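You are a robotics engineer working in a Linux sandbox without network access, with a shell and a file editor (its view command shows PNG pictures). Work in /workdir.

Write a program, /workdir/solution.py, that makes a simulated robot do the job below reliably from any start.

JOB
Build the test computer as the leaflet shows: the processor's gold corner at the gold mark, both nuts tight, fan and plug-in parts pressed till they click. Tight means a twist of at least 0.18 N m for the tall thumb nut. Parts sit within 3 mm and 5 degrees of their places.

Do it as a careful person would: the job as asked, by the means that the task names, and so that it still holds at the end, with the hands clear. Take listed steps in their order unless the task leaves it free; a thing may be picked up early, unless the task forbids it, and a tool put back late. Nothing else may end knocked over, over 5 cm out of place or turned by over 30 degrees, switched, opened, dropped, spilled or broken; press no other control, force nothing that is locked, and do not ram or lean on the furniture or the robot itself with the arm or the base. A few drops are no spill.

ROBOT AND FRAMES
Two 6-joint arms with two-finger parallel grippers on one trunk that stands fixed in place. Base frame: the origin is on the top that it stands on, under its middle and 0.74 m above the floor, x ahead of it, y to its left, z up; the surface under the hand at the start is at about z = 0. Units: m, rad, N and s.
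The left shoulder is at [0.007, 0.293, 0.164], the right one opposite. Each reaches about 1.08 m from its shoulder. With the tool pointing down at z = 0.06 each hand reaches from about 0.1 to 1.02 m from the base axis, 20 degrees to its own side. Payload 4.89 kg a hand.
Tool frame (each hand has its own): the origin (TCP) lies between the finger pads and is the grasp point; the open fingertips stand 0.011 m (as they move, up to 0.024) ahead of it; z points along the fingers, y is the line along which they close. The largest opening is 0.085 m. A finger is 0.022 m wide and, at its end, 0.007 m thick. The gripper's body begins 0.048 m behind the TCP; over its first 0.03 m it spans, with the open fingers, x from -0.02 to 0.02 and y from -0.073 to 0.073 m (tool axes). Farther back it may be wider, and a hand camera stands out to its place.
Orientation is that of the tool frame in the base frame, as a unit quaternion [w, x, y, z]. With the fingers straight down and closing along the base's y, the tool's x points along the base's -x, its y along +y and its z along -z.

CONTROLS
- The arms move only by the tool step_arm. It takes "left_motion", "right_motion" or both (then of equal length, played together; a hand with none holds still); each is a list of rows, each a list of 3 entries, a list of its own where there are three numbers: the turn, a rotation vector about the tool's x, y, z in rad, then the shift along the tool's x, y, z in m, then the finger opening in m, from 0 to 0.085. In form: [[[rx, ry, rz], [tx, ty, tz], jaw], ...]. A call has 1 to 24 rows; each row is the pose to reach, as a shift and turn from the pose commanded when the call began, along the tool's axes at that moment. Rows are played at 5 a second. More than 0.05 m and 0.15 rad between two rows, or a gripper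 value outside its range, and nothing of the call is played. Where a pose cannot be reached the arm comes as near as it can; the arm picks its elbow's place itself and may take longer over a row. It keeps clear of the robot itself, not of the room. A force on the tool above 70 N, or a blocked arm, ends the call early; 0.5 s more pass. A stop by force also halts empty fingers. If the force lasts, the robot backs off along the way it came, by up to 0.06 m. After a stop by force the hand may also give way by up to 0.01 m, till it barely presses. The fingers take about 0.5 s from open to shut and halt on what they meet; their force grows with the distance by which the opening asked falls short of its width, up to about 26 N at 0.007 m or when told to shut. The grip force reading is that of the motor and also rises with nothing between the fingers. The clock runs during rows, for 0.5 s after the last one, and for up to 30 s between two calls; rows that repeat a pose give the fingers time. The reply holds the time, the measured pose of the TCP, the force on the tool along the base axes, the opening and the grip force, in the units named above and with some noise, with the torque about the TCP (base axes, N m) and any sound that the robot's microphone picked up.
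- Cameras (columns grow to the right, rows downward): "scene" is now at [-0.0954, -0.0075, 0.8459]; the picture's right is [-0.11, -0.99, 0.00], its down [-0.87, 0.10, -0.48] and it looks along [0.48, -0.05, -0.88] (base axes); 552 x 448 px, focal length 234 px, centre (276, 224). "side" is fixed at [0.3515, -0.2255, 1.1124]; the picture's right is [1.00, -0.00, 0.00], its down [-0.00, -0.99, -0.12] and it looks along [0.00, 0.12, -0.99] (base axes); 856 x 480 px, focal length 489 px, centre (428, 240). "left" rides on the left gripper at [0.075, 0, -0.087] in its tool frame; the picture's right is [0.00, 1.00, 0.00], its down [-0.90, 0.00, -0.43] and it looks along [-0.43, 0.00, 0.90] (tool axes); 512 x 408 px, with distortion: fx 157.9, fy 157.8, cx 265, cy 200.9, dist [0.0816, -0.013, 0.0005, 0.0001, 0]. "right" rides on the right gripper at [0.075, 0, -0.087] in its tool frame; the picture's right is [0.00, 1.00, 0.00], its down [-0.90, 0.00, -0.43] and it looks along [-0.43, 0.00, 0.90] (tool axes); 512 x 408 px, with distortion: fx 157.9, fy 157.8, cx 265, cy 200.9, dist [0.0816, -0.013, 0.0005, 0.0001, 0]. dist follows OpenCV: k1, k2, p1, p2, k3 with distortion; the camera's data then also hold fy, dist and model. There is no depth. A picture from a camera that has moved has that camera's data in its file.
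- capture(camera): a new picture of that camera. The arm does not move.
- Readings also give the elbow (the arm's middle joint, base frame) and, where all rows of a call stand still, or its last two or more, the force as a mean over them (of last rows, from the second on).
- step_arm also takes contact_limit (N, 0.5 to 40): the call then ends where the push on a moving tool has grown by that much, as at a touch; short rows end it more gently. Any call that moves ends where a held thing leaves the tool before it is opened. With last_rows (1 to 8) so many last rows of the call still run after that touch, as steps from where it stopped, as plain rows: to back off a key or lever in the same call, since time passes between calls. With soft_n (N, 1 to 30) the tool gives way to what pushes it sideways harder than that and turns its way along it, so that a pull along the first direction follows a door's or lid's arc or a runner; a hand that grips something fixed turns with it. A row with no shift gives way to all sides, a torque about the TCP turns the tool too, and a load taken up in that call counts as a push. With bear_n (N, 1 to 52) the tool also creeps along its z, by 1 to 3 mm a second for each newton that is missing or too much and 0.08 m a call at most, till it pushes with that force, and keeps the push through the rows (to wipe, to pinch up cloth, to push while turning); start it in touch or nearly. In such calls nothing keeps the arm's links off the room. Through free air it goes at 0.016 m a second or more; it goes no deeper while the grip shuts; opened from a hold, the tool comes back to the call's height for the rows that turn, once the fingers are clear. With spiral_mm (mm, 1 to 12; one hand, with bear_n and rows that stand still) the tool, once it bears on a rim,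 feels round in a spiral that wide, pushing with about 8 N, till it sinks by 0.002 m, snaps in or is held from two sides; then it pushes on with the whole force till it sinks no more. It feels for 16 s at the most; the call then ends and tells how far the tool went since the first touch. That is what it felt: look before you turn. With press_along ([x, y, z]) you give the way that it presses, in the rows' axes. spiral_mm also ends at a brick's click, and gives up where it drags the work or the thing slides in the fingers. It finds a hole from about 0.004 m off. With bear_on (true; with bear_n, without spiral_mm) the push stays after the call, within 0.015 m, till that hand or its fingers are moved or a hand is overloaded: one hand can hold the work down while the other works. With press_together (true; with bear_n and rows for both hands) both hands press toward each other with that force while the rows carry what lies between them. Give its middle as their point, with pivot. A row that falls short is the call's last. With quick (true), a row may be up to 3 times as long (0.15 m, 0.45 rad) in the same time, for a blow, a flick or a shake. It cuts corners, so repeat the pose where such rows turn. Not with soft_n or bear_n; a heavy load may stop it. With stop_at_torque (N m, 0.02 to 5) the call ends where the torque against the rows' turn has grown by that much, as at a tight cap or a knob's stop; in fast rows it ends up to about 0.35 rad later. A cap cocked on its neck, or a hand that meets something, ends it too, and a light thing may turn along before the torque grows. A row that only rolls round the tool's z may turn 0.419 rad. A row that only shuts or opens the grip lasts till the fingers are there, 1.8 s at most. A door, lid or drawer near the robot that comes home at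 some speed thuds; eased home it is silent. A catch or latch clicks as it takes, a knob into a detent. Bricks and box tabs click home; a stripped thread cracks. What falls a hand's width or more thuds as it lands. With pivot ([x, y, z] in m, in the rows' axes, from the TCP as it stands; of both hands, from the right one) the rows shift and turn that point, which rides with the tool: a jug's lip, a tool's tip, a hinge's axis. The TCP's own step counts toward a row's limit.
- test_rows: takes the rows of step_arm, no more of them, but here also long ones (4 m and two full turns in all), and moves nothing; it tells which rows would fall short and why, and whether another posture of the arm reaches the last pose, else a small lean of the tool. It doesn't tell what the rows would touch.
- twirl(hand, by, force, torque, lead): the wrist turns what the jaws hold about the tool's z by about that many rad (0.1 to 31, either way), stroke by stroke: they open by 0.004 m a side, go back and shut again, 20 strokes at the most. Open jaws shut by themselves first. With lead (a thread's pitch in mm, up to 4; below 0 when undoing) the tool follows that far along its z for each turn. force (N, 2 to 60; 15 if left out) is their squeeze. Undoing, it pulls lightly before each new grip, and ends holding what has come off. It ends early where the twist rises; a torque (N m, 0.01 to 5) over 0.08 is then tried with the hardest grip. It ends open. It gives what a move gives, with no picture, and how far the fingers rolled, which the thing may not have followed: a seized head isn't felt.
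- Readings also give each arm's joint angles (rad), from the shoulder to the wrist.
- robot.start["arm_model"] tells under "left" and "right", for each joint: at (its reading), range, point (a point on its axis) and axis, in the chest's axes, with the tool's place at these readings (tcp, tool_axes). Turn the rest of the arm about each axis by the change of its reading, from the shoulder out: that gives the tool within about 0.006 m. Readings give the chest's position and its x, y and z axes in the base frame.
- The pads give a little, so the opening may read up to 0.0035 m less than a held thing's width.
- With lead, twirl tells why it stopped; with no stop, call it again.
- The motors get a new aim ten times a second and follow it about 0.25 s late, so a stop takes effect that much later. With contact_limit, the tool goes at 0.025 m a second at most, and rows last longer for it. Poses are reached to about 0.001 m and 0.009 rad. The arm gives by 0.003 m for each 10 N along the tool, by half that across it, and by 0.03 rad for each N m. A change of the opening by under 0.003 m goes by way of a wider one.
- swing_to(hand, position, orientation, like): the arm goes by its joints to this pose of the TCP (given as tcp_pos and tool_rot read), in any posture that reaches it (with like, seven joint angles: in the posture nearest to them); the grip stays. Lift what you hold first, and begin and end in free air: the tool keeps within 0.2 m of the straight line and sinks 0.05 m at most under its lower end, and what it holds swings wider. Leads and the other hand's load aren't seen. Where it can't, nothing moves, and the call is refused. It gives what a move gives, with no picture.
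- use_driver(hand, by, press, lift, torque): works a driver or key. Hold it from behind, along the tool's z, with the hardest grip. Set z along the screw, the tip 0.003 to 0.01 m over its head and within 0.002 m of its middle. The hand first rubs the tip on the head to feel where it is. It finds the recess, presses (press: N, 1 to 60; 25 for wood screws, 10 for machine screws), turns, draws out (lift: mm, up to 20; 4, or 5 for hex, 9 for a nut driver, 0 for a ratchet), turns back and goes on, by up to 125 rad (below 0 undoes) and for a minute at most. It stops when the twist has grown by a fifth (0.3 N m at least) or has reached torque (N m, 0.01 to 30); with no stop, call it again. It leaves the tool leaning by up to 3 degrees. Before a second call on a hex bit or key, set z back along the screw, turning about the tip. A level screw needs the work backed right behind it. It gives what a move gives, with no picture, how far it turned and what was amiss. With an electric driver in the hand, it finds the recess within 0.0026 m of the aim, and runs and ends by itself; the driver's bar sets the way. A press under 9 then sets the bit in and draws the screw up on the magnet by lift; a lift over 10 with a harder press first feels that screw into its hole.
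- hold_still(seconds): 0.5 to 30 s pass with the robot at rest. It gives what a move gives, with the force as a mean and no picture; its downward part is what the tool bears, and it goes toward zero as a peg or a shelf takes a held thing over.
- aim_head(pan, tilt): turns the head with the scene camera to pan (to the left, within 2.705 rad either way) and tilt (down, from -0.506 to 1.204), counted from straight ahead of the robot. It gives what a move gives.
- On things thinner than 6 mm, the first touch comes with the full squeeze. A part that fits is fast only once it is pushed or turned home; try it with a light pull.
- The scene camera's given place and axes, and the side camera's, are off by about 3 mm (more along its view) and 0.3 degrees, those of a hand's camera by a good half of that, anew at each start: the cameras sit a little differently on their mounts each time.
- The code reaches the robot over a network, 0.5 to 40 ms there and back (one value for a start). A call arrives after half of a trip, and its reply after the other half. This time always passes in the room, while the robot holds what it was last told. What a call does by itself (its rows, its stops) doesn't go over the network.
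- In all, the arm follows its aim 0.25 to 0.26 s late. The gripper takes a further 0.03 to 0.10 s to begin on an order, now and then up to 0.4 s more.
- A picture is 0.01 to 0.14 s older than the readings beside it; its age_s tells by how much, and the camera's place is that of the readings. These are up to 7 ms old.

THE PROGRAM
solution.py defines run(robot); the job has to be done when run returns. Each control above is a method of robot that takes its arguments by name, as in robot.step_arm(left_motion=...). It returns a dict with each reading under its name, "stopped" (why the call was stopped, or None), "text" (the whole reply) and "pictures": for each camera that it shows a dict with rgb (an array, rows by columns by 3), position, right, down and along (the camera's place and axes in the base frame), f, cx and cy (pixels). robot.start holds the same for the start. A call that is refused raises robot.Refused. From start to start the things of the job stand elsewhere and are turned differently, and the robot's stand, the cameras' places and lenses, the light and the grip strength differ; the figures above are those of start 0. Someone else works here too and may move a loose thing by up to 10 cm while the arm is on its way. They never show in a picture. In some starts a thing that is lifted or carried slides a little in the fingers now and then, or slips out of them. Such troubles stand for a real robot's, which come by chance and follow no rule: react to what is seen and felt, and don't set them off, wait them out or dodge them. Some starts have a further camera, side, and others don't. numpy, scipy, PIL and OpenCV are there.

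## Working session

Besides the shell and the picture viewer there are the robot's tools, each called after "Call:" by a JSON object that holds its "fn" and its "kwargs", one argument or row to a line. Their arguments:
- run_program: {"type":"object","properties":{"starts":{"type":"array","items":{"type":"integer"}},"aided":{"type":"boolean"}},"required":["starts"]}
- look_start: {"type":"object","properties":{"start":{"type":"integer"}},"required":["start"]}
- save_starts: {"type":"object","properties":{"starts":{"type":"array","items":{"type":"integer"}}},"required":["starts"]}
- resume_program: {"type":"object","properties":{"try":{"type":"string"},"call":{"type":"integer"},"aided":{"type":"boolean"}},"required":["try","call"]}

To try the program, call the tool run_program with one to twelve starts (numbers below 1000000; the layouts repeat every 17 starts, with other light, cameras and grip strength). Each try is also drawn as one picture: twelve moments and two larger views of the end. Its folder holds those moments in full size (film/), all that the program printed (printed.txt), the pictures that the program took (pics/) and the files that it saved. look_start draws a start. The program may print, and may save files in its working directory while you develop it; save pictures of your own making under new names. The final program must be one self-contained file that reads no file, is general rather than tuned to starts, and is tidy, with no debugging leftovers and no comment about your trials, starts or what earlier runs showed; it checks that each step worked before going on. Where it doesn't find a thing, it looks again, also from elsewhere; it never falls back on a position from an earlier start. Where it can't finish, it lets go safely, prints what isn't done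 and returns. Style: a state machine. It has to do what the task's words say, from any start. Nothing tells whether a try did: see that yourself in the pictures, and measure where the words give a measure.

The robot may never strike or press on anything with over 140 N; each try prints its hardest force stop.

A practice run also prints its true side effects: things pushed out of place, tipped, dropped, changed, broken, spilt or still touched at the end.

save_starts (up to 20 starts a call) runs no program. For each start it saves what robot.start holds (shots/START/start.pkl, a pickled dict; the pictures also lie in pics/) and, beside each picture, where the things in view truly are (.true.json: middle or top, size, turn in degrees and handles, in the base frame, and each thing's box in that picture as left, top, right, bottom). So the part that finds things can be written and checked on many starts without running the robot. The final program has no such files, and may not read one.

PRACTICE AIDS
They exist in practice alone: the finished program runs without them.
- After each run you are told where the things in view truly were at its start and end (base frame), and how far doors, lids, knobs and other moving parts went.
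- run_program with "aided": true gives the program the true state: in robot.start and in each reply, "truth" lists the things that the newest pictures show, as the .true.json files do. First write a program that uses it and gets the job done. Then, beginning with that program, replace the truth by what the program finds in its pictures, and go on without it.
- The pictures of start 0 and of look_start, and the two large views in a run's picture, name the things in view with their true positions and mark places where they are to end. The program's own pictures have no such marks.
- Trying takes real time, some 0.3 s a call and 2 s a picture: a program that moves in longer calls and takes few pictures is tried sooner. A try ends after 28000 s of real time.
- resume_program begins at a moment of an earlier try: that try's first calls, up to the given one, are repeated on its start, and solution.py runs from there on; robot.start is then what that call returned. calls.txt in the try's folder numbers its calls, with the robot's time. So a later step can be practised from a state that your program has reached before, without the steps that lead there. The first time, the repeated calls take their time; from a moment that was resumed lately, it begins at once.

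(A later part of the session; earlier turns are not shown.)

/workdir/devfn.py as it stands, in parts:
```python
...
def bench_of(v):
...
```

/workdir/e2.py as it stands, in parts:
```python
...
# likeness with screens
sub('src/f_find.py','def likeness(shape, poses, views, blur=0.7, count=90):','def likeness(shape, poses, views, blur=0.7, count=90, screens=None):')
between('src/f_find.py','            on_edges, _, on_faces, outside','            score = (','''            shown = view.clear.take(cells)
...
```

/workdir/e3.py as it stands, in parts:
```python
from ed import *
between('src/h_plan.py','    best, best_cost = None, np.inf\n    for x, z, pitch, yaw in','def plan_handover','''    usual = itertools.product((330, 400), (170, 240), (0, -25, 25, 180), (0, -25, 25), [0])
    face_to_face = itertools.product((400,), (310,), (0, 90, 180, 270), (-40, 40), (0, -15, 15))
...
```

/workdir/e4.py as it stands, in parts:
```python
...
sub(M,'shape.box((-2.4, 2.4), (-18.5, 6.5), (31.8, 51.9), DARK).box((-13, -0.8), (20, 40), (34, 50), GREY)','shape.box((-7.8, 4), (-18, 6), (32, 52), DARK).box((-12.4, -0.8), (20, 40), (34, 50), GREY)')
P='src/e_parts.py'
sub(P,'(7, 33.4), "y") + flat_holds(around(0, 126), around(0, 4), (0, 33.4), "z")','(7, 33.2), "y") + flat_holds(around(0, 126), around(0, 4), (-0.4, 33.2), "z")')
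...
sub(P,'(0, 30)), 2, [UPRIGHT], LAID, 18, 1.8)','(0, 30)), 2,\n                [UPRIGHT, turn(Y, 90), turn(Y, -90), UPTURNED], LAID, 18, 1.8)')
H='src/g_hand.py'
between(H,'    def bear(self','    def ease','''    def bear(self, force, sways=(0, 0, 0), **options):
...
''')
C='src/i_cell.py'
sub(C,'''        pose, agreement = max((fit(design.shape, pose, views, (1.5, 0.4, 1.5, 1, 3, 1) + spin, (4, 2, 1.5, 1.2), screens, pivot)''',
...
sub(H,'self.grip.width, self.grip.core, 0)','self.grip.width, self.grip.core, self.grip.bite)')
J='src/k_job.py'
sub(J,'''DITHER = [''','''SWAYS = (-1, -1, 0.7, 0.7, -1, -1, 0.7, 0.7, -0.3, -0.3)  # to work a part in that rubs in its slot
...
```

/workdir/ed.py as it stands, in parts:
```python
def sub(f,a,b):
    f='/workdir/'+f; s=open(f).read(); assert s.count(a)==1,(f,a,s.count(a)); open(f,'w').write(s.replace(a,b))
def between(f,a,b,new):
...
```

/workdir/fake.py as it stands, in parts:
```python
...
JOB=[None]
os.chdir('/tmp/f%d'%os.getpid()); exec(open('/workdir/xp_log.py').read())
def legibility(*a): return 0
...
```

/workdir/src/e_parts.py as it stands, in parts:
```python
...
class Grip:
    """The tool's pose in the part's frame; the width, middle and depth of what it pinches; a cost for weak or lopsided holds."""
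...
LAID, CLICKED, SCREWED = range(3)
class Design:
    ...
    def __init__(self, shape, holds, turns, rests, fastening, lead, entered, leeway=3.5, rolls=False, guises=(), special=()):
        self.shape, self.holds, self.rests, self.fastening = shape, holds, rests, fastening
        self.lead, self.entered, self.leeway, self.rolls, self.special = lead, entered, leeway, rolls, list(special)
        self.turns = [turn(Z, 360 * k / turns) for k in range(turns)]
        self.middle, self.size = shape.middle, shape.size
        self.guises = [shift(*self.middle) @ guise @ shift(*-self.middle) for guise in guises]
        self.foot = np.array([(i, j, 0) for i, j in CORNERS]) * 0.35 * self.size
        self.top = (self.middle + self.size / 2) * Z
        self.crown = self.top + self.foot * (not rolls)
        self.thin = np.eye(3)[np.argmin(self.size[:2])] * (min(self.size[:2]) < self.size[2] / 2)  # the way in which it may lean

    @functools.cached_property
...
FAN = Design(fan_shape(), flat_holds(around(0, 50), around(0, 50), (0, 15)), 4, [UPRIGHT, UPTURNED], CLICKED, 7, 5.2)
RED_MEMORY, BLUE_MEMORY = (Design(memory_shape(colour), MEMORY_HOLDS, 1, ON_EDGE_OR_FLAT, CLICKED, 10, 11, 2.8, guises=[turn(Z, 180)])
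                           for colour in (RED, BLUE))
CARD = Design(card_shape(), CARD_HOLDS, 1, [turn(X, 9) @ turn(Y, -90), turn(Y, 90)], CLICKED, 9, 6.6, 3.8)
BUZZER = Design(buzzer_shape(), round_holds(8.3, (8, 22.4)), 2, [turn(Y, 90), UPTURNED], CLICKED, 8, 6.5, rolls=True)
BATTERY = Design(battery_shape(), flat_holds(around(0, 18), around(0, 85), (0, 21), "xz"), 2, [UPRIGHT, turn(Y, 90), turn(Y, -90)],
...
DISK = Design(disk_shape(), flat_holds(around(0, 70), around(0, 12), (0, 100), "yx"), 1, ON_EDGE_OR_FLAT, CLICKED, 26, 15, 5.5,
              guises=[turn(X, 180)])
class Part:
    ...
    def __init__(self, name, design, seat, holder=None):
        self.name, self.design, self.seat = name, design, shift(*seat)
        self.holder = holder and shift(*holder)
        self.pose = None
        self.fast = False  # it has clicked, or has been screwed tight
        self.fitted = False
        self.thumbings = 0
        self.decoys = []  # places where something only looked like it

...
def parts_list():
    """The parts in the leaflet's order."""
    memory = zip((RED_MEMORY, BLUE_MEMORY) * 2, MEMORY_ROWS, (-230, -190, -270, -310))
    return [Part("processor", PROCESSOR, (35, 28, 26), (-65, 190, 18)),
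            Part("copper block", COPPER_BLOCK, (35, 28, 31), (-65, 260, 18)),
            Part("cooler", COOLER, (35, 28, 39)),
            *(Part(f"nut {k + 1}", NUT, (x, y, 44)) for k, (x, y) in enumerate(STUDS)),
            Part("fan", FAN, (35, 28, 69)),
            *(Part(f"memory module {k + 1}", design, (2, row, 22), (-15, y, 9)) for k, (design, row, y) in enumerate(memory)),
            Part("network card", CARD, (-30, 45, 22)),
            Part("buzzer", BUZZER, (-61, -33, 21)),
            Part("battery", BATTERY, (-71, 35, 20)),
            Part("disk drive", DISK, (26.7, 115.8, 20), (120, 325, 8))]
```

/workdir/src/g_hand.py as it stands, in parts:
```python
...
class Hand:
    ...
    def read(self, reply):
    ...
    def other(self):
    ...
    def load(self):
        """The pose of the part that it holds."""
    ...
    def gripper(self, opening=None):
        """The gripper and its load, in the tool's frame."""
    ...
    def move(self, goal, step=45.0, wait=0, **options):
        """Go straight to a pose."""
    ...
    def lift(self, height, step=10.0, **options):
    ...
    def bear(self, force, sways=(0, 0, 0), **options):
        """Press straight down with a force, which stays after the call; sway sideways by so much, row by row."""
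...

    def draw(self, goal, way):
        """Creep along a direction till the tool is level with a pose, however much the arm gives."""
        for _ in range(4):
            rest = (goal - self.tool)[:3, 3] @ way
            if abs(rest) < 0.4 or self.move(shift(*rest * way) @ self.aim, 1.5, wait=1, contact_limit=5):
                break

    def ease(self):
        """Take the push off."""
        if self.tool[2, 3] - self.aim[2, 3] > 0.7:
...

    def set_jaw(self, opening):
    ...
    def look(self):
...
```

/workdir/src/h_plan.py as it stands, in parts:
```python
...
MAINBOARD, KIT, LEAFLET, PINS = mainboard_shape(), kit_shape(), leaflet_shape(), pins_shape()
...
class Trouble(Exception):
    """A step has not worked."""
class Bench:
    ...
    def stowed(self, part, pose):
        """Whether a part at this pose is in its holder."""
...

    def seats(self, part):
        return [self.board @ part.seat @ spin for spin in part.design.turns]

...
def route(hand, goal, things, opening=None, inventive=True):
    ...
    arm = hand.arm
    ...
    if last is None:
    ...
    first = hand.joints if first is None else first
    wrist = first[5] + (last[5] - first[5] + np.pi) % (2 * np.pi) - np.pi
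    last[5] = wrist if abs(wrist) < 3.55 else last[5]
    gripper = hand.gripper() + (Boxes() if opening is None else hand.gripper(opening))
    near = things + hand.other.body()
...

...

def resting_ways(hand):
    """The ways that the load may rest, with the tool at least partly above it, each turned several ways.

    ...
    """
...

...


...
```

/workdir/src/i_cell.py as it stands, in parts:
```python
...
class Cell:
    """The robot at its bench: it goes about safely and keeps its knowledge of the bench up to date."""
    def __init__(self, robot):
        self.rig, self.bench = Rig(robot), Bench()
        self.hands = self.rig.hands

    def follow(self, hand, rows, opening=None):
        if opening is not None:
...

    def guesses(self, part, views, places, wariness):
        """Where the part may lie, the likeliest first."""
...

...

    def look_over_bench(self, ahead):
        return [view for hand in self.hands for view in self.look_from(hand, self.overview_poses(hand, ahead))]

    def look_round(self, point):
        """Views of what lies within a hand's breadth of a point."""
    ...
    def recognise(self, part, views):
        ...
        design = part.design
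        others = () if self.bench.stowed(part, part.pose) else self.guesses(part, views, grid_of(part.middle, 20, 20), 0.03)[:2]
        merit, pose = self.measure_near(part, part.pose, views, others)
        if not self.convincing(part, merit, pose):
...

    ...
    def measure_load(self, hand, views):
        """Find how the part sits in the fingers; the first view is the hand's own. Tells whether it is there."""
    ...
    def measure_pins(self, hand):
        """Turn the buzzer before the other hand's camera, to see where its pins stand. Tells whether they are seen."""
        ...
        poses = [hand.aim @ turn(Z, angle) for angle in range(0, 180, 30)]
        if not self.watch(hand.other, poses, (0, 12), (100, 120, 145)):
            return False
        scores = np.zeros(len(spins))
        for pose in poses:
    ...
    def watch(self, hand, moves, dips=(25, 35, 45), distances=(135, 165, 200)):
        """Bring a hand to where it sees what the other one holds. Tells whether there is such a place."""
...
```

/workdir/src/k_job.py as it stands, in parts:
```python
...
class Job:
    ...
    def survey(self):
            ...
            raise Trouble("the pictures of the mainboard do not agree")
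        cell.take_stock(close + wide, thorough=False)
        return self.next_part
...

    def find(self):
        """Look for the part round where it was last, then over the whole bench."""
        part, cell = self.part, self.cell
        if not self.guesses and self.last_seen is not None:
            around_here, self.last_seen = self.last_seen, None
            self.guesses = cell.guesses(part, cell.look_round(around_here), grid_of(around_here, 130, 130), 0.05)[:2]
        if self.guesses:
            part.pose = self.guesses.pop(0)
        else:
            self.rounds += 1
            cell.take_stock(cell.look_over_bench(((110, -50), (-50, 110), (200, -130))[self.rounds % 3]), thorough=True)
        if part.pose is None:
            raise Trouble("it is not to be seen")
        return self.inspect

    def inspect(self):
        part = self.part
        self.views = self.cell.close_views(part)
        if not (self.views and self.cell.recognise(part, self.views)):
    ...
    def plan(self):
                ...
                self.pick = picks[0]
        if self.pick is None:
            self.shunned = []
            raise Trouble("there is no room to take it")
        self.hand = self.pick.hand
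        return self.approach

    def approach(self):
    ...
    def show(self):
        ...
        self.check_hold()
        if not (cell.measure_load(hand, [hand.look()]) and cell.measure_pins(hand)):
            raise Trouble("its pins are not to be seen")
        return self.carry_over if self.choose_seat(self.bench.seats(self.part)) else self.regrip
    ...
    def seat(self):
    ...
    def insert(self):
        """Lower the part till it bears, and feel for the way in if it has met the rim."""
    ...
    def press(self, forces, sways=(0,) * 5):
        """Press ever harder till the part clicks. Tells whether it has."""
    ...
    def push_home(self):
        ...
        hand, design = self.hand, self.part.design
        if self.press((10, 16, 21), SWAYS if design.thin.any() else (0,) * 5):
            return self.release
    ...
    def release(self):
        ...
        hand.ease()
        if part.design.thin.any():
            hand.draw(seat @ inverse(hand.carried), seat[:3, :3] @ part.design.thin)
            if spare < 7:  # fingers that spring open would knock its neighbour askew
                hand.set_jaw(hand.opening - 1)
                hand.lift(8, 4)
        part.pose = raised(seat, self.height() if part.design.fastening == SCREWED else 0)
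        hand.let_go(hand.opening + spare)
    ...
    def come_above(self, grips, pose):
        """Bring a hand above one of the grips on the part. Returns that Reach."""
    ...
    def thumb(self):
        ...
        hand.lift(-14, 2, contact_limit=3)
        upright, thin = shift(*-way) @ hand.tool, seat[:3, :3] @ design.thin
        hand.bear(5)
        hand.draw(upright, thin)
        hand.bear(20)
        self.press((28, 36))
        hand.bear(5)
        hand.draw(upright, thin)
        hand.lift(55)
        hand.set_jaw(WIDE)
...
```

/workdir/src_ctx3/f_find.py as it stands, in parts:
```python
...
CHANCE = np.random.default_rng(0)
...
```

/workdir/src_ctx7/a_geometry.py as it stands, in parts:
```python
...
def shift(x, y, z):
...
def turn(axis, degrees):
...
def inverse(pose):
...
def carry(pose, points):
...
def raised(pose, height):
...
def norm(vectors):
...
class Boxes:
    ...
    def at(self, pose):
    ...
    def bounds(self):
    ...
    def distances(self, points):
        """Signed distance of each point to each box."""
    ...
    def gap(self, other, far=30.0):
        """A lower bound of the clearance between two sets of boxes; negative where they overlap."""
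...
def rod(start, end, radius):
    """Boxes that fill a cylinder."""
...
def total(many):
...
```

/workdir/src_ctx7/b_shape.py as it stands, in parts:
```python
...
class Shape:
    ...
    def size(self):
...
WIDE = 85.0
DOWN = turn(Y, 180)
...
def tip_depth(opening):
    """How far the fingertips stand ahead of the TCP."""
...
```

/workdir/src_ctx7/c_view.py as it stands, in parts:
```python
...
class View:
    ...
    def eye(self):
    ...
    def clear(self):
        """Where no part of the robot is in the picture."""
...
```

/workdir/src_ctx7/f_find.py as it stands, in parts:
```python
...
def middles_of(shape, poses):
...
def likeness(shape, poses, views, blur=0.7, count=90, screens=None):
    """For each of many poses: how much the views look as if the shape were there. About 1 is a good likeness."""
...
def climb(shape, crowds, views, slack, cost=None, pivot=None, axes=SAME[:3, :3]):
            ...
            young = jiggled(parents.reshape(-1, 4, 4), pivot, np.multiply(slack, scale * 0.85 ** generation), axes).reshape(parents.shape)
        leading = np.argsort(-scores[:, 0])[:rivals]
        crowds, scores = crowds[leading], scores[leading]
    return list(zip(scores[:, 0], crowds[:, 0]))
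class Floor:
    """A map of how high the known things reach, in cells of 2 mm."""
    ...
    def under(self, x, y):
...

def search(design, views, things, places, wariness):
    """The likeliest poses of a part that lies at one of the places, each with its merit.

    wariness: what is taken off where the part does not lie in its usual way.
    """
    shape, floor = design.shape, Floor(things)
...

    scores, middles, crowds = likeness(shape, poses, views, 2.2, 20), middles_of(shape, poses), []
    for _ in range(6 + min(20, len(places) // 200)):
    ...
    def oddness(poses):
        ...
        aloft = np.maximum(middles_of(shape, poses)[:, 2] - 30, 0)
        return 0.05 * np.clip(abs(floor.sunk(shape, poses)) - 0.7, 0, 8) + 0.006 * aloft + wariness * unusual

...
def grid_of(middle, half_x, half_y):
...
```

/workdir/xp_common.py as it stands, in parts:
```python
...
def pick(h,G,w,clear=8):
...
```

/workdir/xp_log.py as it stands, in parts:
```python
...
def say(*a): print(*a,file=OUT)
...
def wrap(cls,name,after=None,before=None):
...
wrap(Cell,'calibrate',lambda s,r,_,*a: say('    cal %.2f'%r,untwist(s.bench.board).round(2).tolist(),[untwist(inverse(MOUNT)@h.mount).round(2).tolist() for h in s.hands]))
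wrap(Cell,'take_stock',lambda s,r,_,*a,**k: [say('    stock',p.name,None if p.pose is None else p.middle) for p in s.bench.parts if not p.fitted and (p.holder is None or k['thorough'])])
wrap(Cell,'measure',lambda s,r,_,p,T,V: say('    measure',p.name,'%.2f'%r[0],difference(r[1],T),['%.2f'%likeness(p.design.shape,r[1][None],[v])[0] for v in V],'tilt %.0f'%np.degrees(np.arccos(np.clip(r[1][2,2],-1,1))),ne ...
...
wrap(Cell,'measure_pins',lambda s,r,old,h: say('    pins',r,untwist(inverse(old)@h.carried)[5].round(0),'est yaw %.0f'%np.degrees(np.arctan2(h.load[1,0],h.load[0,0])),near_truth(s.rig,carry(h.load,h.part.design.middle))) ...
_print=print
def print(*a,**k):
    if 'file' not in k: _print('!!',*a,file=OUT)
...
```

```bash
cd /workdir; cat > /tmp/e.py <<'E'
import sys; sys.path.insert(0,'/workdir')
from ed import *
sub('src/h_plan.py',"""    wrist = first[5] + (last[5] - first[5] + np.pi) % (2 * np.pi) - np.pi
    last[5] = wrist if abs(wrist) < 3.55 else last[5]
""","")
sub('src/f_find.py',"""        leading = np.argsort(-scores[:, 0])[:rivals]
""","""        middles = middles_of(shape, crowds[:, 0])
        outdone = ((norm(middles[:, None] - middles) < 12) & (scores[:, 0] > scores[:, :1])).sum(1)
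        leading = np.argsort(0.2 * outdone - scores[:, 0])[:rivals]
""")
sub('src/f_find.py',"def search(design, views, things, places, wariness):","def search(design, views, things, places, wariness, staleness):")
sub('src/f_find.py',"""    wariness: what is taken off where the part does not lie in its usual way.
""","""    wariness: what is taken off where the part does not lie in its usual way;
    staleness: gives what is taken off for poses that looked like it before it could be there.
""")
sub('src/f_find.py',"likeness(shape, poses, views, 2.2, 20), middles_of","likeness(shape, poses, views, 2.2, 20) - staleness(poses, 2.2), middles_of")
sub('src/f_find.py',"+ 0.006 * aloft + wariness * unusual","+ 0.006 * aloft + wariness * unusual + staleness(poses, 1.2)")
between('src/i_cell.py',"    def guesses(","    def look_over_bench",'''    def guesses(self, part, views, places, wariness, moved=True):
        """Where the part may lie, the likeliest first. If it has moved, what the first views showed already is not it."""
        def staleness(poses, blur):
            costs = np.zeros(len(poses))
            if moved and part.origin is not None:
                away = norm(middles_of(part.design.shape, poses) - part.origin) > 35
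                costs[away] = 0.9 * np.maximum(likeness(part.design.shape, poses[away], self.first_views, blur, 20), 0)
            return costs

        feet = total(rod(hand.arm.points[0] * (1, 1, 0), hand.arm.points[0], 85) for hand in self.hands)
        others = total(other.boxes for other in self.bench.parts if other is not part and other.pose is not None)
        found, taken = [], list(part.decoys)
        for merit, pose in search(part.design, views, self.bench.things(part) + feet, places, wariness, staleness):
            middle = carry(pose, part.design.middle)
            if merit > 0.3 and others.distances(middle[None]).min(initial=9) > 3 and all(norm(middle - one) > 12 for one in taken):
                found.append(pose)
                taken.append(middle)
        return found

    def take_stock(self, views):
        """Find all parts: in their holders, or lying about."""
        bench, self.first_views = self.bench, views
        for part in bench.parts:
            part.pose = None if part.holder is None else bench.kit @ part.holder
        for part in sorted(bench.parts, key=lambda part: -part.design.size.prod()):
            if part.pose is None:
                covered = MAINBOARD.boxes[:1].at(bench.board) + total(one.boxes for one in bench.parts
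                                                                       if one.pose is not None and one.holder is None)
                places = bench.places()
                places = places[Floor(covered).under(places[:, 0], places[:, 1]) == 0]
                part.pose = next(iter(self.guesses(part, views, places, 0.25, moved=False)), None)
            part.origin = None if part.pose is None else part.middle

''')
sub('src/i_cell.py',"""        self.hands = self.rig.hands
""","""        self.hands = self.rig.hands
        self.first_views = []
""")
sub('src/i_cell.py',"""        others = () if self.bench.stowed(part, part.pose) else self.guesses(part, views, grid_of(part.middle, 20, 20), 0.03)[:2]
""","""        others = []
        if not self.bench.stowed(part, part.pose):
            others = self.guesses(part, views, grid_of(part.middle, 20, 20), 0.03)[:2] + self.bench.slots_near(part)
""")
sub('src/h_plan.py',"""    def seats(self, part):
""","""    def places(self):
        return carry(self.kit, grid_of((0, 0), 290, 550))

    def slots_near(self, part):
        \"\"\"Poses in its holder or its socket that a part may have fallen into.\"\"\"
        slots = [self.kit @ part.holder] if part.holder is not None else []
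        slots += [raised(self.seats(part)[0], 5)] * (part.design.fastening == CLICKED)
        return [slot for slot in slots if norm(carry(slot, part.design.middle) - part.middle) < 60]

    def seats(self, part):
""")
sub('src/e_parts.py',"""        self.pose = None
        self.fast""","""        self.pose = None
        self.origin = None  # where its middle was at first
        self.fast""")
sub('src/e_parts.py',"(26.7, 115.8, 20)","(27.8, 116.9, 20)")
sub('src/e_parts.py',"(-61, -33, 21)","(-61, -32.7, 21)")
sub('src/e_parts.py',"CLICKED, 8, 6.5, rolls=True)","CLICKED, 8, 4.5, rolls=True)")
sub('src/k_job.py',"cell.take_stock(close + wide, thorough=False)","cell.take_stock(close + wide)")
between('src/k_job.py',"    def find(self):","    def inspect",'''    def find(self):
        """Look for the part round where it was last, then over the whole bench."""
        part, cell = self.part, self.cell
        if not self.guesses and self.last_seen is not None:
            around_here, self.last_seen = self.last_seen, None
            self.guesses = cell.guesses(part, cell.look_round(around_here), grid_of(around_here, 180, 180), 0.05)[:2]
        if not self.guesses:
            self.rounds += 1
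            if self.rounds % 3 == 0:
                part.decoys = []
            views = cell.look_over_bench(((110, -50), (-50, 110), (200, -130))[self.rounds % 3])
            self.guesses = cell.guesses(part, views, self.bench.places(), 0.05, moved=self.rounds % 3 != 2)[:2]
        if not self.guesses:
            raise Trouble("it is not to be seen")
        part.pose = self.guesses.pop(0)
        return self.inspect

''')
sub('src/k_job.py',"""        if self.pick is None:
            self.shunned = []
            raise Trouble("there is no room to take it")
        self.hand = self.pick.hand
        return self.approach
""","""        if self.pick is None or len(self.shunned) > 2:
            self.shunned = []
            return self.drag
        self.hand = self.pick.hand
        return self.approach

    def drag(self):
        \"\"\"The part can't be taken where it lies: put the tips of the shut fingers on it and draw it clear.\"\"\"
        part, steps = self.part, drags(self.bench, self.part)
        tip = shift(*part.middle[:2], part.top + 1) @ DOWN
        grips = [Grip(inverse(part.pose) @ tip @ turn(Z, yaw) @ turn(Y, slant) @ shift(0, 0, -tip_depth(0) - abs(slant) / 6), 0,
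                      part.design.middle) for slant in (0, -25, 25) for yaw in range(0, 360, 45)]
        hand = self.come_above(grips, part.pose).hand
        hand.lift(part.middle[2] - part.top - 31, 4, contact_limit=3)
        things = self.bench.things(part)
        for step in steps:
            if hand.gripper().at(shift(*step) @ hand.aim).gap(things) > 1:
                hand.bear(4)
                hand.move(shift(*step) @ hand.aim, 4, contact_limit=8)
                part.pose = shift(*step) @ part.pose
                break
        hand.lift(50)
        hand.set_jaw(WIDE)
        return self.inspect
""")
sub('src/h_plan.py',"def resting_ways(hand):",'''def drags(bench, part):
    """Level steps by which a part can be drawn, those that leave it most room first."""
    boxes, things = part.boxes.at(shift(0, 0, 3)), bench.things(part)
    things = things[things.bounds()[1][:, 2] > boxes.bounds()[0][:, 2].min()]
    steps = [carry(turn(Z, bearing), (length, 0, 0)) for bearing in range(0, 360, 30) for length in (15, 30, 50)]
    rooms = [[boxes.at(shift(*share * step)).gap(things) for share in (0, 0.3, 0.6, 1)] for step in steps]
    merits = [room[-1] + 3 * min(0, min(room[1:]) - min(room[0], 0)) + CHANCE.uniform(0, 4) for room in rooms]
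    return [steps[k] for k in np.argsort(merits)[::-1]]


def resting_ways(hand):''')
sub('src/k_job.py',"""        if not (cell.measure_load(hand, [hand.look()]) and cell.measure_pins(hand)):
""","""        if not cell.measure_pins(hand):
""")
sub('src/i_cell.py',"""        if not self.watch(hand.other, poses, (0, 12), (100, 120, 145)):
            return False
""","""        if not (self.watch(hand.other, poses, (0, 12), (100, 120, 145)) and self.measure_load(hand, [hand.look(), hand.other.look()])):
            return False
""")
sub('src/k_job.py',"""        if part.design.thin.any():
            hand.draw(seat @ inverse(hand.carried), seat[:3, :3] @ part.design.thin)
            if spare < 7:  # fingers that spring open would knock its neighbour askew
                hand.set_jaw(hand.opening - 1)
                hand.lift(8, 4)
""","""        if part.design.leans.any():
            hand.draw(seat @ inverse(hand.carried), part.design.leans)
            if spare < 7:  # fingers that spring open would knock its neighbour askew
                hand.set_jaw(hand.opening - 1)
                hand.lift(8, 4)
""")
sub('src/k_job.py',"SWAYS if design.thin.any() else","SWAYS if design.leans.sum() == 1 else")
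sub('src/k_job.py',"""        upright, thin = shift(*-way) @ hand.tool, seat[:3, :3] @ design.thin
        hand.bear(5)
        hand.draw(upright, thin)
        hand.bear(20)
        self.press((28, 36))
        hand.bear(5)
        hand.draw(upright, thin)
""","""        upright = shift(*-way) @ hand.tool
        hand.bear(5)
        hand.draw(upright, design.leans)
        hand.bear(20)
        self.press((28, 36))
        hand.bear(5)
        hand.draw(upright, design.leans)
""")
between('src/g_hand.py',"    def draw(","    def ease",'''    def draw(self, goal, axes):
        """Creep along some of the base's axes till the tool is level with a pose, however much the arm gives."""
        for _ in range(4):
            rest = (goal - self.tool)[:3, 3] * axes
            if norm(rest) < 0.4 or self.move(shift(*rest) @ self.aim, 1.5, wait=1, contact_limit=5):
                break

''')
sub('src/e_parts.py',"""        self.thin = np.eye(3)[np.argmin(self.size[:2])] * (min(self.size[:2]) < self.size[2] / 2)  # the way in which it may lean
""","""        self.leans = (self.size < 0.8 * self.size[2]) & (fastening == CLICKED)  # along which axes it may lean in its socket
""")
sub('xp_log.py',"and (p.holder is None or k['thorough'])","and p.holder is None")
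sub('xp_log.py',"_print=print\n","wrap(Cell,'guesses',lambda s,r,_,p,V,pl,*a,**k: len(pl)>200 and say('    guesses',p.name,*[carry(T,p.design.middle).round(0) for T in r]))\n_print=print\n")
E
python3 /tmp/e.py; grep -n 'thin' src/*.py | grep -v things | head; cat > z6.py <<'E'
exec(open('/workdir/dev.py').read())
V,rig,d=load('018_start2'); cell=Cell.__new__(Cell); cell.rig=rig; cell.hands=rig.hands
print([(D.leans,D.size) for D in (FAN,RED_MEMORY,CARD,BUZZER,DISK)])
W=[v for v in V if v.tag=='find buzzer' and 352<v.log['n']<=362]
B=cell.bench=bench_of(W[-1]); p=B.parts[11]; p.origin=np.array([86,-33,9.]); cell.first_views=[v for v in V if v.tag=='survey '][2:]
for name,W,places,w in (('round',W,grid_of((346,-30),180,180),.05),('all',[v for v in V if v.tag=='find buzzer' and 372<v.log['n']<=407],carry(B.kit,grid_of((0,0),290,550)),.05),('all2',[v for v in V if v.tag=='find buzzer' and 407<v.log['n']<=432],carry(B.kit,grid_of((0,0),290,550)),.05)):
  for moved in (1,0):
    t=time.time(); R=cell.guesses(p,W,places,w,moved); print(name,len(W),'%.1fs'%(time.time()-t),[carry(T,p.design.middle).round(0).tolist() for T in R])
E
OMP_NUM_THREADS=1 python3 z6.py
```

```text
src/b_shape.py:11:    """The model of a thing: solids, with points along their edges and on their coloured faces."""
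src/b_shape.py:76:        """Give the faces within these limits another colour."""
src/b_shape.py:83:        """Close lines along y on a face that looks up: they tell what the thing is, but not exactly where."""
src/b_shape.py:97:        """Print on a face, by which the thing's sides can be told apart."""
src/c_view.py:19:        # The fingers may stand behind a thing as well as before it; the rest of the robot just hides what it covers.
src/c_view.py:79:        """Which points lie in the picture with nothing known in front of them."""
src/e_parts.py:127:        self.decoys = []  # places where something only looked like it
src/h_plan.py:31:        """What nothing can sink into."""
src/h_plan.py:102:    """Rows that take the hand to a pose without touching anything, if possible up, across and down; or None."""
src/h_plan.py:271:    """Poses in which a hand can leave its load to rest with nothing else near; the handiest first."""
[(array([False, False, False]), array([49.8, 49.8, 15. ])), (array([False,  True, False]), array([132.6,   5.8,  33.6])), (array([ True, False, False]), array([16.4, 80. , 53. ])), (array([ True,  True, False]), array([14.76, 14.76, 22.4 ])), (array([ True,  True, False]), array([69. , 11.8, 98.8]))]
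round 4 7.6s [[215.0, -108.0, 32.0], [223.0, 31.0, 58.0]]
round 4 0.8s [[215.0, -108.0, 32.0], [223.0, 32.0, 58.0]]
all 14 9.4s [[-52.0, -14.0, 69.0], [472.0, -91.0, 9.0], [-54.0, -35.0, 9.0], [213.0, 278.0, 43.0]]
all 14 3.0s [[-61.0, -14.0, 60.0], [-51.0, -14.0, 69.0], [-54.0, -36.0, 9.0], [213.0, 278.0, 43.0]]
all2 10 7.0s [[473.0, -92.0, 9.0], [166.0, 268.0, 43.0], [186.0, 247.0, 44.0], [170.0, 280.0, 43.0]]
all2 10 1.8s [[473.0, -92.0, 9.0], [165.0, 267.0, 44.0], [186.0, 247.0, 44.0]]
```

```bash
cd /workdir; ls; wc -l src/*.py; cat mk.sh; cat src/f_find.py
```

```text
MR.pkl
ba.py
base0.py
cal0.pkl
close.pkl
dbg.py
dev.py
devfn.py
e1.py
e2.py
e3.py
e4.py
ed.py
fake.py
found_0.pkl
found_10.pkl
lg.sh
lg2.py
m1.py
m2.py
m3.py
m4.py
m5.py
m6.py
m7.py
mk.sh
pics
q1.py
q10.py
q2.py
q3.py
q4.py
q5.py
q6.py
q7.py
q8.py
q9.py
r1.py
r2.py
r3.py
r4.py
r5.py
runs
s1.py
s2.py
s3.py
shots
slips.py
solution.py
src
src_ctx3
src_ctx4
src_ctx5
src_ctx7
start0
t2.py
t_find.py
t_plan.py
tools.py
truths.pkl
u1.py
u2.py
u3.py
u4.py
u5.py
u6.py
u7.py
u8.py
v
w1.py
w2.py
w3.py
w4.py
w5.py
w6.py
w7.py
w8.py
xp1.py
xp2.py
xp3.py
xp4.py
xp5.py
xp6.py
xp7.py
xp_common.py
xp_log.py
xp_truth.py
y1.py
y2.py
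y3.py
z1.py
z2.py
z3.py
z4.py
z5.py
z6.py
   178 src/a_geometry.py
   190 src/b_shape.py
   200 src/c_view.py
   135 src/d_models.py
   154 src/e_parts.py
   172 src/f_find.py
   279 src/g_hand.py
   369 src/h_plan.py
   264 src/i_cell.py
   500 src/k_job.py
  2441 total
cd /workdir; cat src/[a-z]_*.py xp_log.py "$@" > solution.py; python3 -c "compile(open('/workdir/solution.py').read(),'s','exec')"


# ----------------------------------------------------------------------------
# Finding things
# ----------------------------------------------------------------------------

def middles_of(shape, poses):
    return poses[..., :3, :3] @ shape.middle + poses[..., :3, 3]


def likeness(shape, poses, views, blur=0.7, count=90, screens=None):
    """For each of many poses: how much the views look as if the shape were there. About 1 is a good likeness."""
    middles = middles_of(shape, poses)
    _, _, usual_length, usual_area = shape.sketch(np.argmax(abs(DIRECTIONS) @ (1 / shape.size)), count)
    evidence, weights = np.zeros(len(poses)), np.full(len(poses), 0.03)
    for view in views:
        distances = norm(middles - view.eye)
        chosen = np.nonzero((distances < 320 + max(shape.size)) & ((middles - view.eye) @ view.pose[:3, 2] > 0.45 * distances))[0]
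        for some in np.array_split(chosen, len(chosen) // 500 + 1) if len(chosen) else []:
            local = (inverse(view.pose) @ poses[some])[:, :3].astype(np.float32)
            sights = np.einsum("ni,nij->nj", view.eye - middles[some], poses[some, :3, :3])
            directions, which = np.unique(np.argmax(sights.astype(np.float32) @ DIRECTIONS.T, 1), return_inverse=True)
            points, colours, lengths, areas = (np.array(many)[which] for many in zip(*(shape.sketch(k, count) for k in directions)))
            spots, cells = view.cells(local[:, :, :3] @ points + local[:, :, 3:])
            shown = view.clear.take(cells)
            if screens is not None:
                spots_3d = (poses[some, :3, :3] @ points + poses[some, :3, 3:]).transpose(0, 2, 1)
                shown = shown * view.sees(spots_3d.reshape(-1, 3), screens).reshape(shown.shape)
            on_edges, on_faces, outside = (slice(0, count), slice(2 * count, 3 * count), slice(3 * count, None))
            along = (spots[:, count:2 * count] - spots[:, on_edges]) ** 2
            edges = (shown[:, on_edges] * (view.grain(blur).take(cells[:, on_edges]) * along.conj()).real / (abs(along) + 1e-6)).mean(1)
            faces, beside = ((shown[:, where] * view.colours.take(cells[:, where] * view.colours.shape[2] + colour)).mean(1, dtype=np.float32)
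                             for where, colour in ((on_faces, colours), (outside, shape.colour)))
            edges_seen, faces_seen = shown[:, on_edges].mean(1), shown[:, on_faces].mean(1)
            score = (1.6 * (edges - 0.1 * edges_seen) * np.sqrt(lengths / usual_length)
                     + (faces - 0.45 * faces_seen - 0.4 * beside) * np.sqrt(areas / usual_area))
            weight = (200 / distances[some]) ** 2 * edges_seen
            evidence[some] += weight * np.maximum(score, 0.3 * score)
            weights[some] += weight * edges_seen
    return evidence / weights


def jiggled(poses, pivot, slack, axes=SAME[:3, :3]):
    """Each pose shifted and turned by chance about its own pivot point, along the given axes."""
    steps = CHANCE.normal(size=(len(poses), 2, 3)) * np.reshape(slack, (2, 3)) * CHANCE.uniform(0.1, 1.3, (len(poses), 2, 1))
    moved = poses.copy()
    moved[:, :3, :3] = Rotation.from_rotvec(steps[:, 1] @ axes.T, degrees=True).as_matrix() @ poses[:, :3, :3]
    moved[:, :3, 3] += (poses[:, :3, :3] - moved[:, :3, :3]) @ pivot + steps[:, 0] @ axes.T
    return moved


def climb(shape, crowds, views, slack, cost=None, pivot=None, axes=SAME[:3, :3]):
    """Improve rival crowds of poses by ever smaller chance steps, dropping the worse crowds on the way.

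    Returns pairs of a merit (the likeness less the cost) and a pose, the best first.
    """
    pivot = shape.middle if pivot is None else pivot
    for scale, blur, count, keep, rivals in ((1, 2.2, 36, 24, 10), (0.6, 1.2, 60, 16, 5), (0.25, 0.7, 90, 8, 5)):
        young = np.array(crowds)
        crowds, scores = young[:, :0], np.zeros((len(young), 0))
        for generation in range(5):
            flat = young.reshape(-1, 4, 4)
            merit = likeness(shape, flat, views, blur, count) - (cost(flat) if cost else 0)
            crowds, scores = np.concatenate([crowds, young], 1), np.c_[scores, merit.reshape(len(young), -1)]
            best = np.arange(len(young))[:, None], np.argsort(-scores, 1)[:, :keep]
            crowds, scores = crowds[best], scores[best]
            parents = crowds[:, np.arange(120 + 500 // len(crowds)) % crowds.shape[1]]
            young = jiggled(parents.reshape(-1, 4, 4), pivot, np.multiply(slack, scale * 0.85 ** generation), axes).reshape(parents.shape)
        middles = middles_of(shape, crowds[:, 0])
        outdone = ((norm(middles[:, None] - middles) < 12) & (scores[:, 0] > scores[:, :1])).sum(1)
        leading = np.argsort(0.2 * outdone - scores[:, 0])[:rivals]
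        crowds, scores = crowds[leading], scores[leading]
    return list(zip(scores[:, 0], crowds[:, 0]))


class Floor:
    """A map of how high the known things reach, in cells of 2 mm."""

    def __init__(self, things):
        self.heights = np.zeros((800, 800), np.float32)
        for corners in sorted(things.corners(), key=lambda corners: corners[:, 2].max()):
            if corners[:, 2].min() < 58 and corners[:, 2].max() > 0:
                outline = cv2.convexHull((corners[:, 1::-1] / 2 + 400).round().astype(np.int32))
                cv2.fillConvexPoly(self.heights, outline, corners[:, 2].max())
        self.heights = cv2.erode(self.heights, np.ones((3, 3)))

    def under(self, x, y):
        return self.heights[tuple(np.clip(value / 2 + 400.5, 0, 799).astype(np.int32) for value in (x, y))]

    def sunk(self, shape, poses):
        """How far the shape would have to rise to rest on the things."""
        hull = shape.edges[::len(shape.edges) // 100 + 1, :3].T.astype(np.float32)
        x, y, z = np.moveaxis(poses[:, :3, :3].astype(np.float32) @ hull + poses[:, :3, 3:].astype(np.float32), 1, 0)
        return (self.under(x, y) - z).max(1)


def search(design, views, things, places, wariness, staleness):
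    """The likeliest poses of a part that lies at one of the places, each with its merit.

    wariness: what is taken off where the part does not lie in its usual way;
    staleness: gives what is taken off for poses that looked like it before it could be there.
    """
    shape, floor = design.shape, Floor(things)
    places = places[floor.under(places[:, 0], places[:, 1]) < 90]
    middles = places + (floor.under(places[:, 0], places[:, 1]) + 0.6 * min(shape.size))[:, None] * Z
    hints = np.zeros((2, len(places)))
    for view in views:
        busy = np.minimum(1, 6 * cv2.blur(abs(view.grain(0.7)), (21, 21)))
        tinted = np.minimum(1, 2 * cv2.blur(view.colours[..., shape.colour].astype(np.float32), (11, 11)))
        both = np.dstack([busy * tinted, view.clear]).astype(np.float32)
        hints += view.sample(both, view.project(middles)).T * (200 / norm(middles - view.eye)) ** 3
    odds = (hints[0] / (hints[1] + 0.1)) ** 2 + 1e-4
    count = 15000 + 3 * len(places)

    shares = 0.4 ** np.arange(len(design.rests))
    poses = np.array(design.rests)[CHANCE.choice(len(shares), count, p=shares / shares.sum())]
    tilts = CHANCE.normal(size=(count, 3)) * (1, 1, 0) * CHANCE.choice((0, 0, 10, 30), (count, 1))
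    spins = Rotation.from_rotvec(CHANCE.uniform(0, 360, (count, 1)) * Z, degrees=True) * Rotation.from_rotvec(tilts, degrees=True)
    poses[:, :3, :3] = spins.as_matrix() @ poses[:, :3, :3]
    poses[:, :3, 3] = places[CHANCE.choice(len(places), count, p=odds / odds.sum())] - poses[:, :3, :3] @ shape.middle
    poses[:, :2, 3] += CHANCE.uniform(-2.5, 2.5, (count, 2))
    poses[:, 2, 3] += np.concatenate([floor.sunk(shape, some) for some in np.array_split(poses, count // 2000)])

    scores, middles, crowds = likeness(shape, poses, views, 2.2, 20) - staleness(poses, 2.2), middles_of(shape, poses), []
    for _ in range(6 + min(20, len(places) // 200)):
        near = np.nonzero(norm(middles - middles[np.argmax(scores)]) < 6 + 0.15 * max(shape.size))[0]
        crowds.append(poses[np.resize(near[np.argsort(-scores[near])], 100)])
        scores[near] -= 0.25

    def oddness(poses):
        unusual = np.argmax(poses[:, 2, :3] @ np.array(design.rests)[:, 2, :3].T, 1) > 0
        aloft = np.maximum(middles_of(shape, poses)[:, 2] - 30, 0)
        return 0.05 * np.clip(abs(floor.sunk(shape, poses)) - 0.7, 0, 8) + 0.006 * aloft + wariness * unusual + staleness(poses, 1.2)

    return climb(shape, crowds, views, (4, 4, 4, 10, 10, 10), oddness)


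def best_of(shape, poses, views):
    """The likeness and the pose of the likeliest among many."""
    scores = likeness(shape, np.array(poses), views, 2.2, 120)
    return scores.max(), poses[np.argmax(scores)]


def goldness(pose, views):
    """How yellow the processor's gold corner would be at this pose."""
    colours = [view.sample(view.rgb, view.project(carry(pose, GOLD_CORNER))).mean(0) / view.hand.white + 0.05 for view in views]
    return sum(np.log(red / blue) for red, _, blue in colours)


def legibility(shape, pose, views, screens):
    """Above 0 where the views show print at the places that this pose gives it, below 0 where those are plain."""
    score = 0.0
    for (grid, normal), view in itertools.product(shape.prints, views):
        grid = carry(pose, grid)
        facing = unit(view.eye - grid.mean((0, 1))) @ pose[:3, :3] @ normal
        seen = view.sees(grid.reshape(-1, 3), screens).reshape(grid.shape[:2])
        colours = np.where(seen[..., None], np.log(view.sample(view.rgb, view.project(grid)) + 15), np.nan)
        bends = np.concatenate([norm(one[:-4] - 2 * one[2:-2] + one[4:]).ravel() for one in (colours, colours.swapaxes(0, 1))])
        if facing > 0.15 and np.isfinite(bends).sum() > 10:
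            score += facing * seen.mean() * np.clip(np.nanmean(bends) / 0.1 - 1.8, -1, 1)
    return score


def levelled(design, pose):
    """The pose turned about its top till the part would rest on level ground."""
    up = pose[:3, :3] @ max((rest[2, :3] for rest in design.rests), key=lambda up: up @ pose[2, :3])
    top = carry(pose, design.middle) + up * (abs(up @ pose[:3, :3]) @ design.size) / 2
    return shift(*top) @ turn(unit(np.cross(up, Z)), np.degrees(np.arccos(min(1, up[2])))) @ shift(*-top) @ pose


def grid_of(middle, half_x, half_y):
    return np.array([(middle[0] + x, middle[1] + y, 0) for x in spread(-half_x, half_x, 5) for y in spread(-half_y, half_y, 5)])
```

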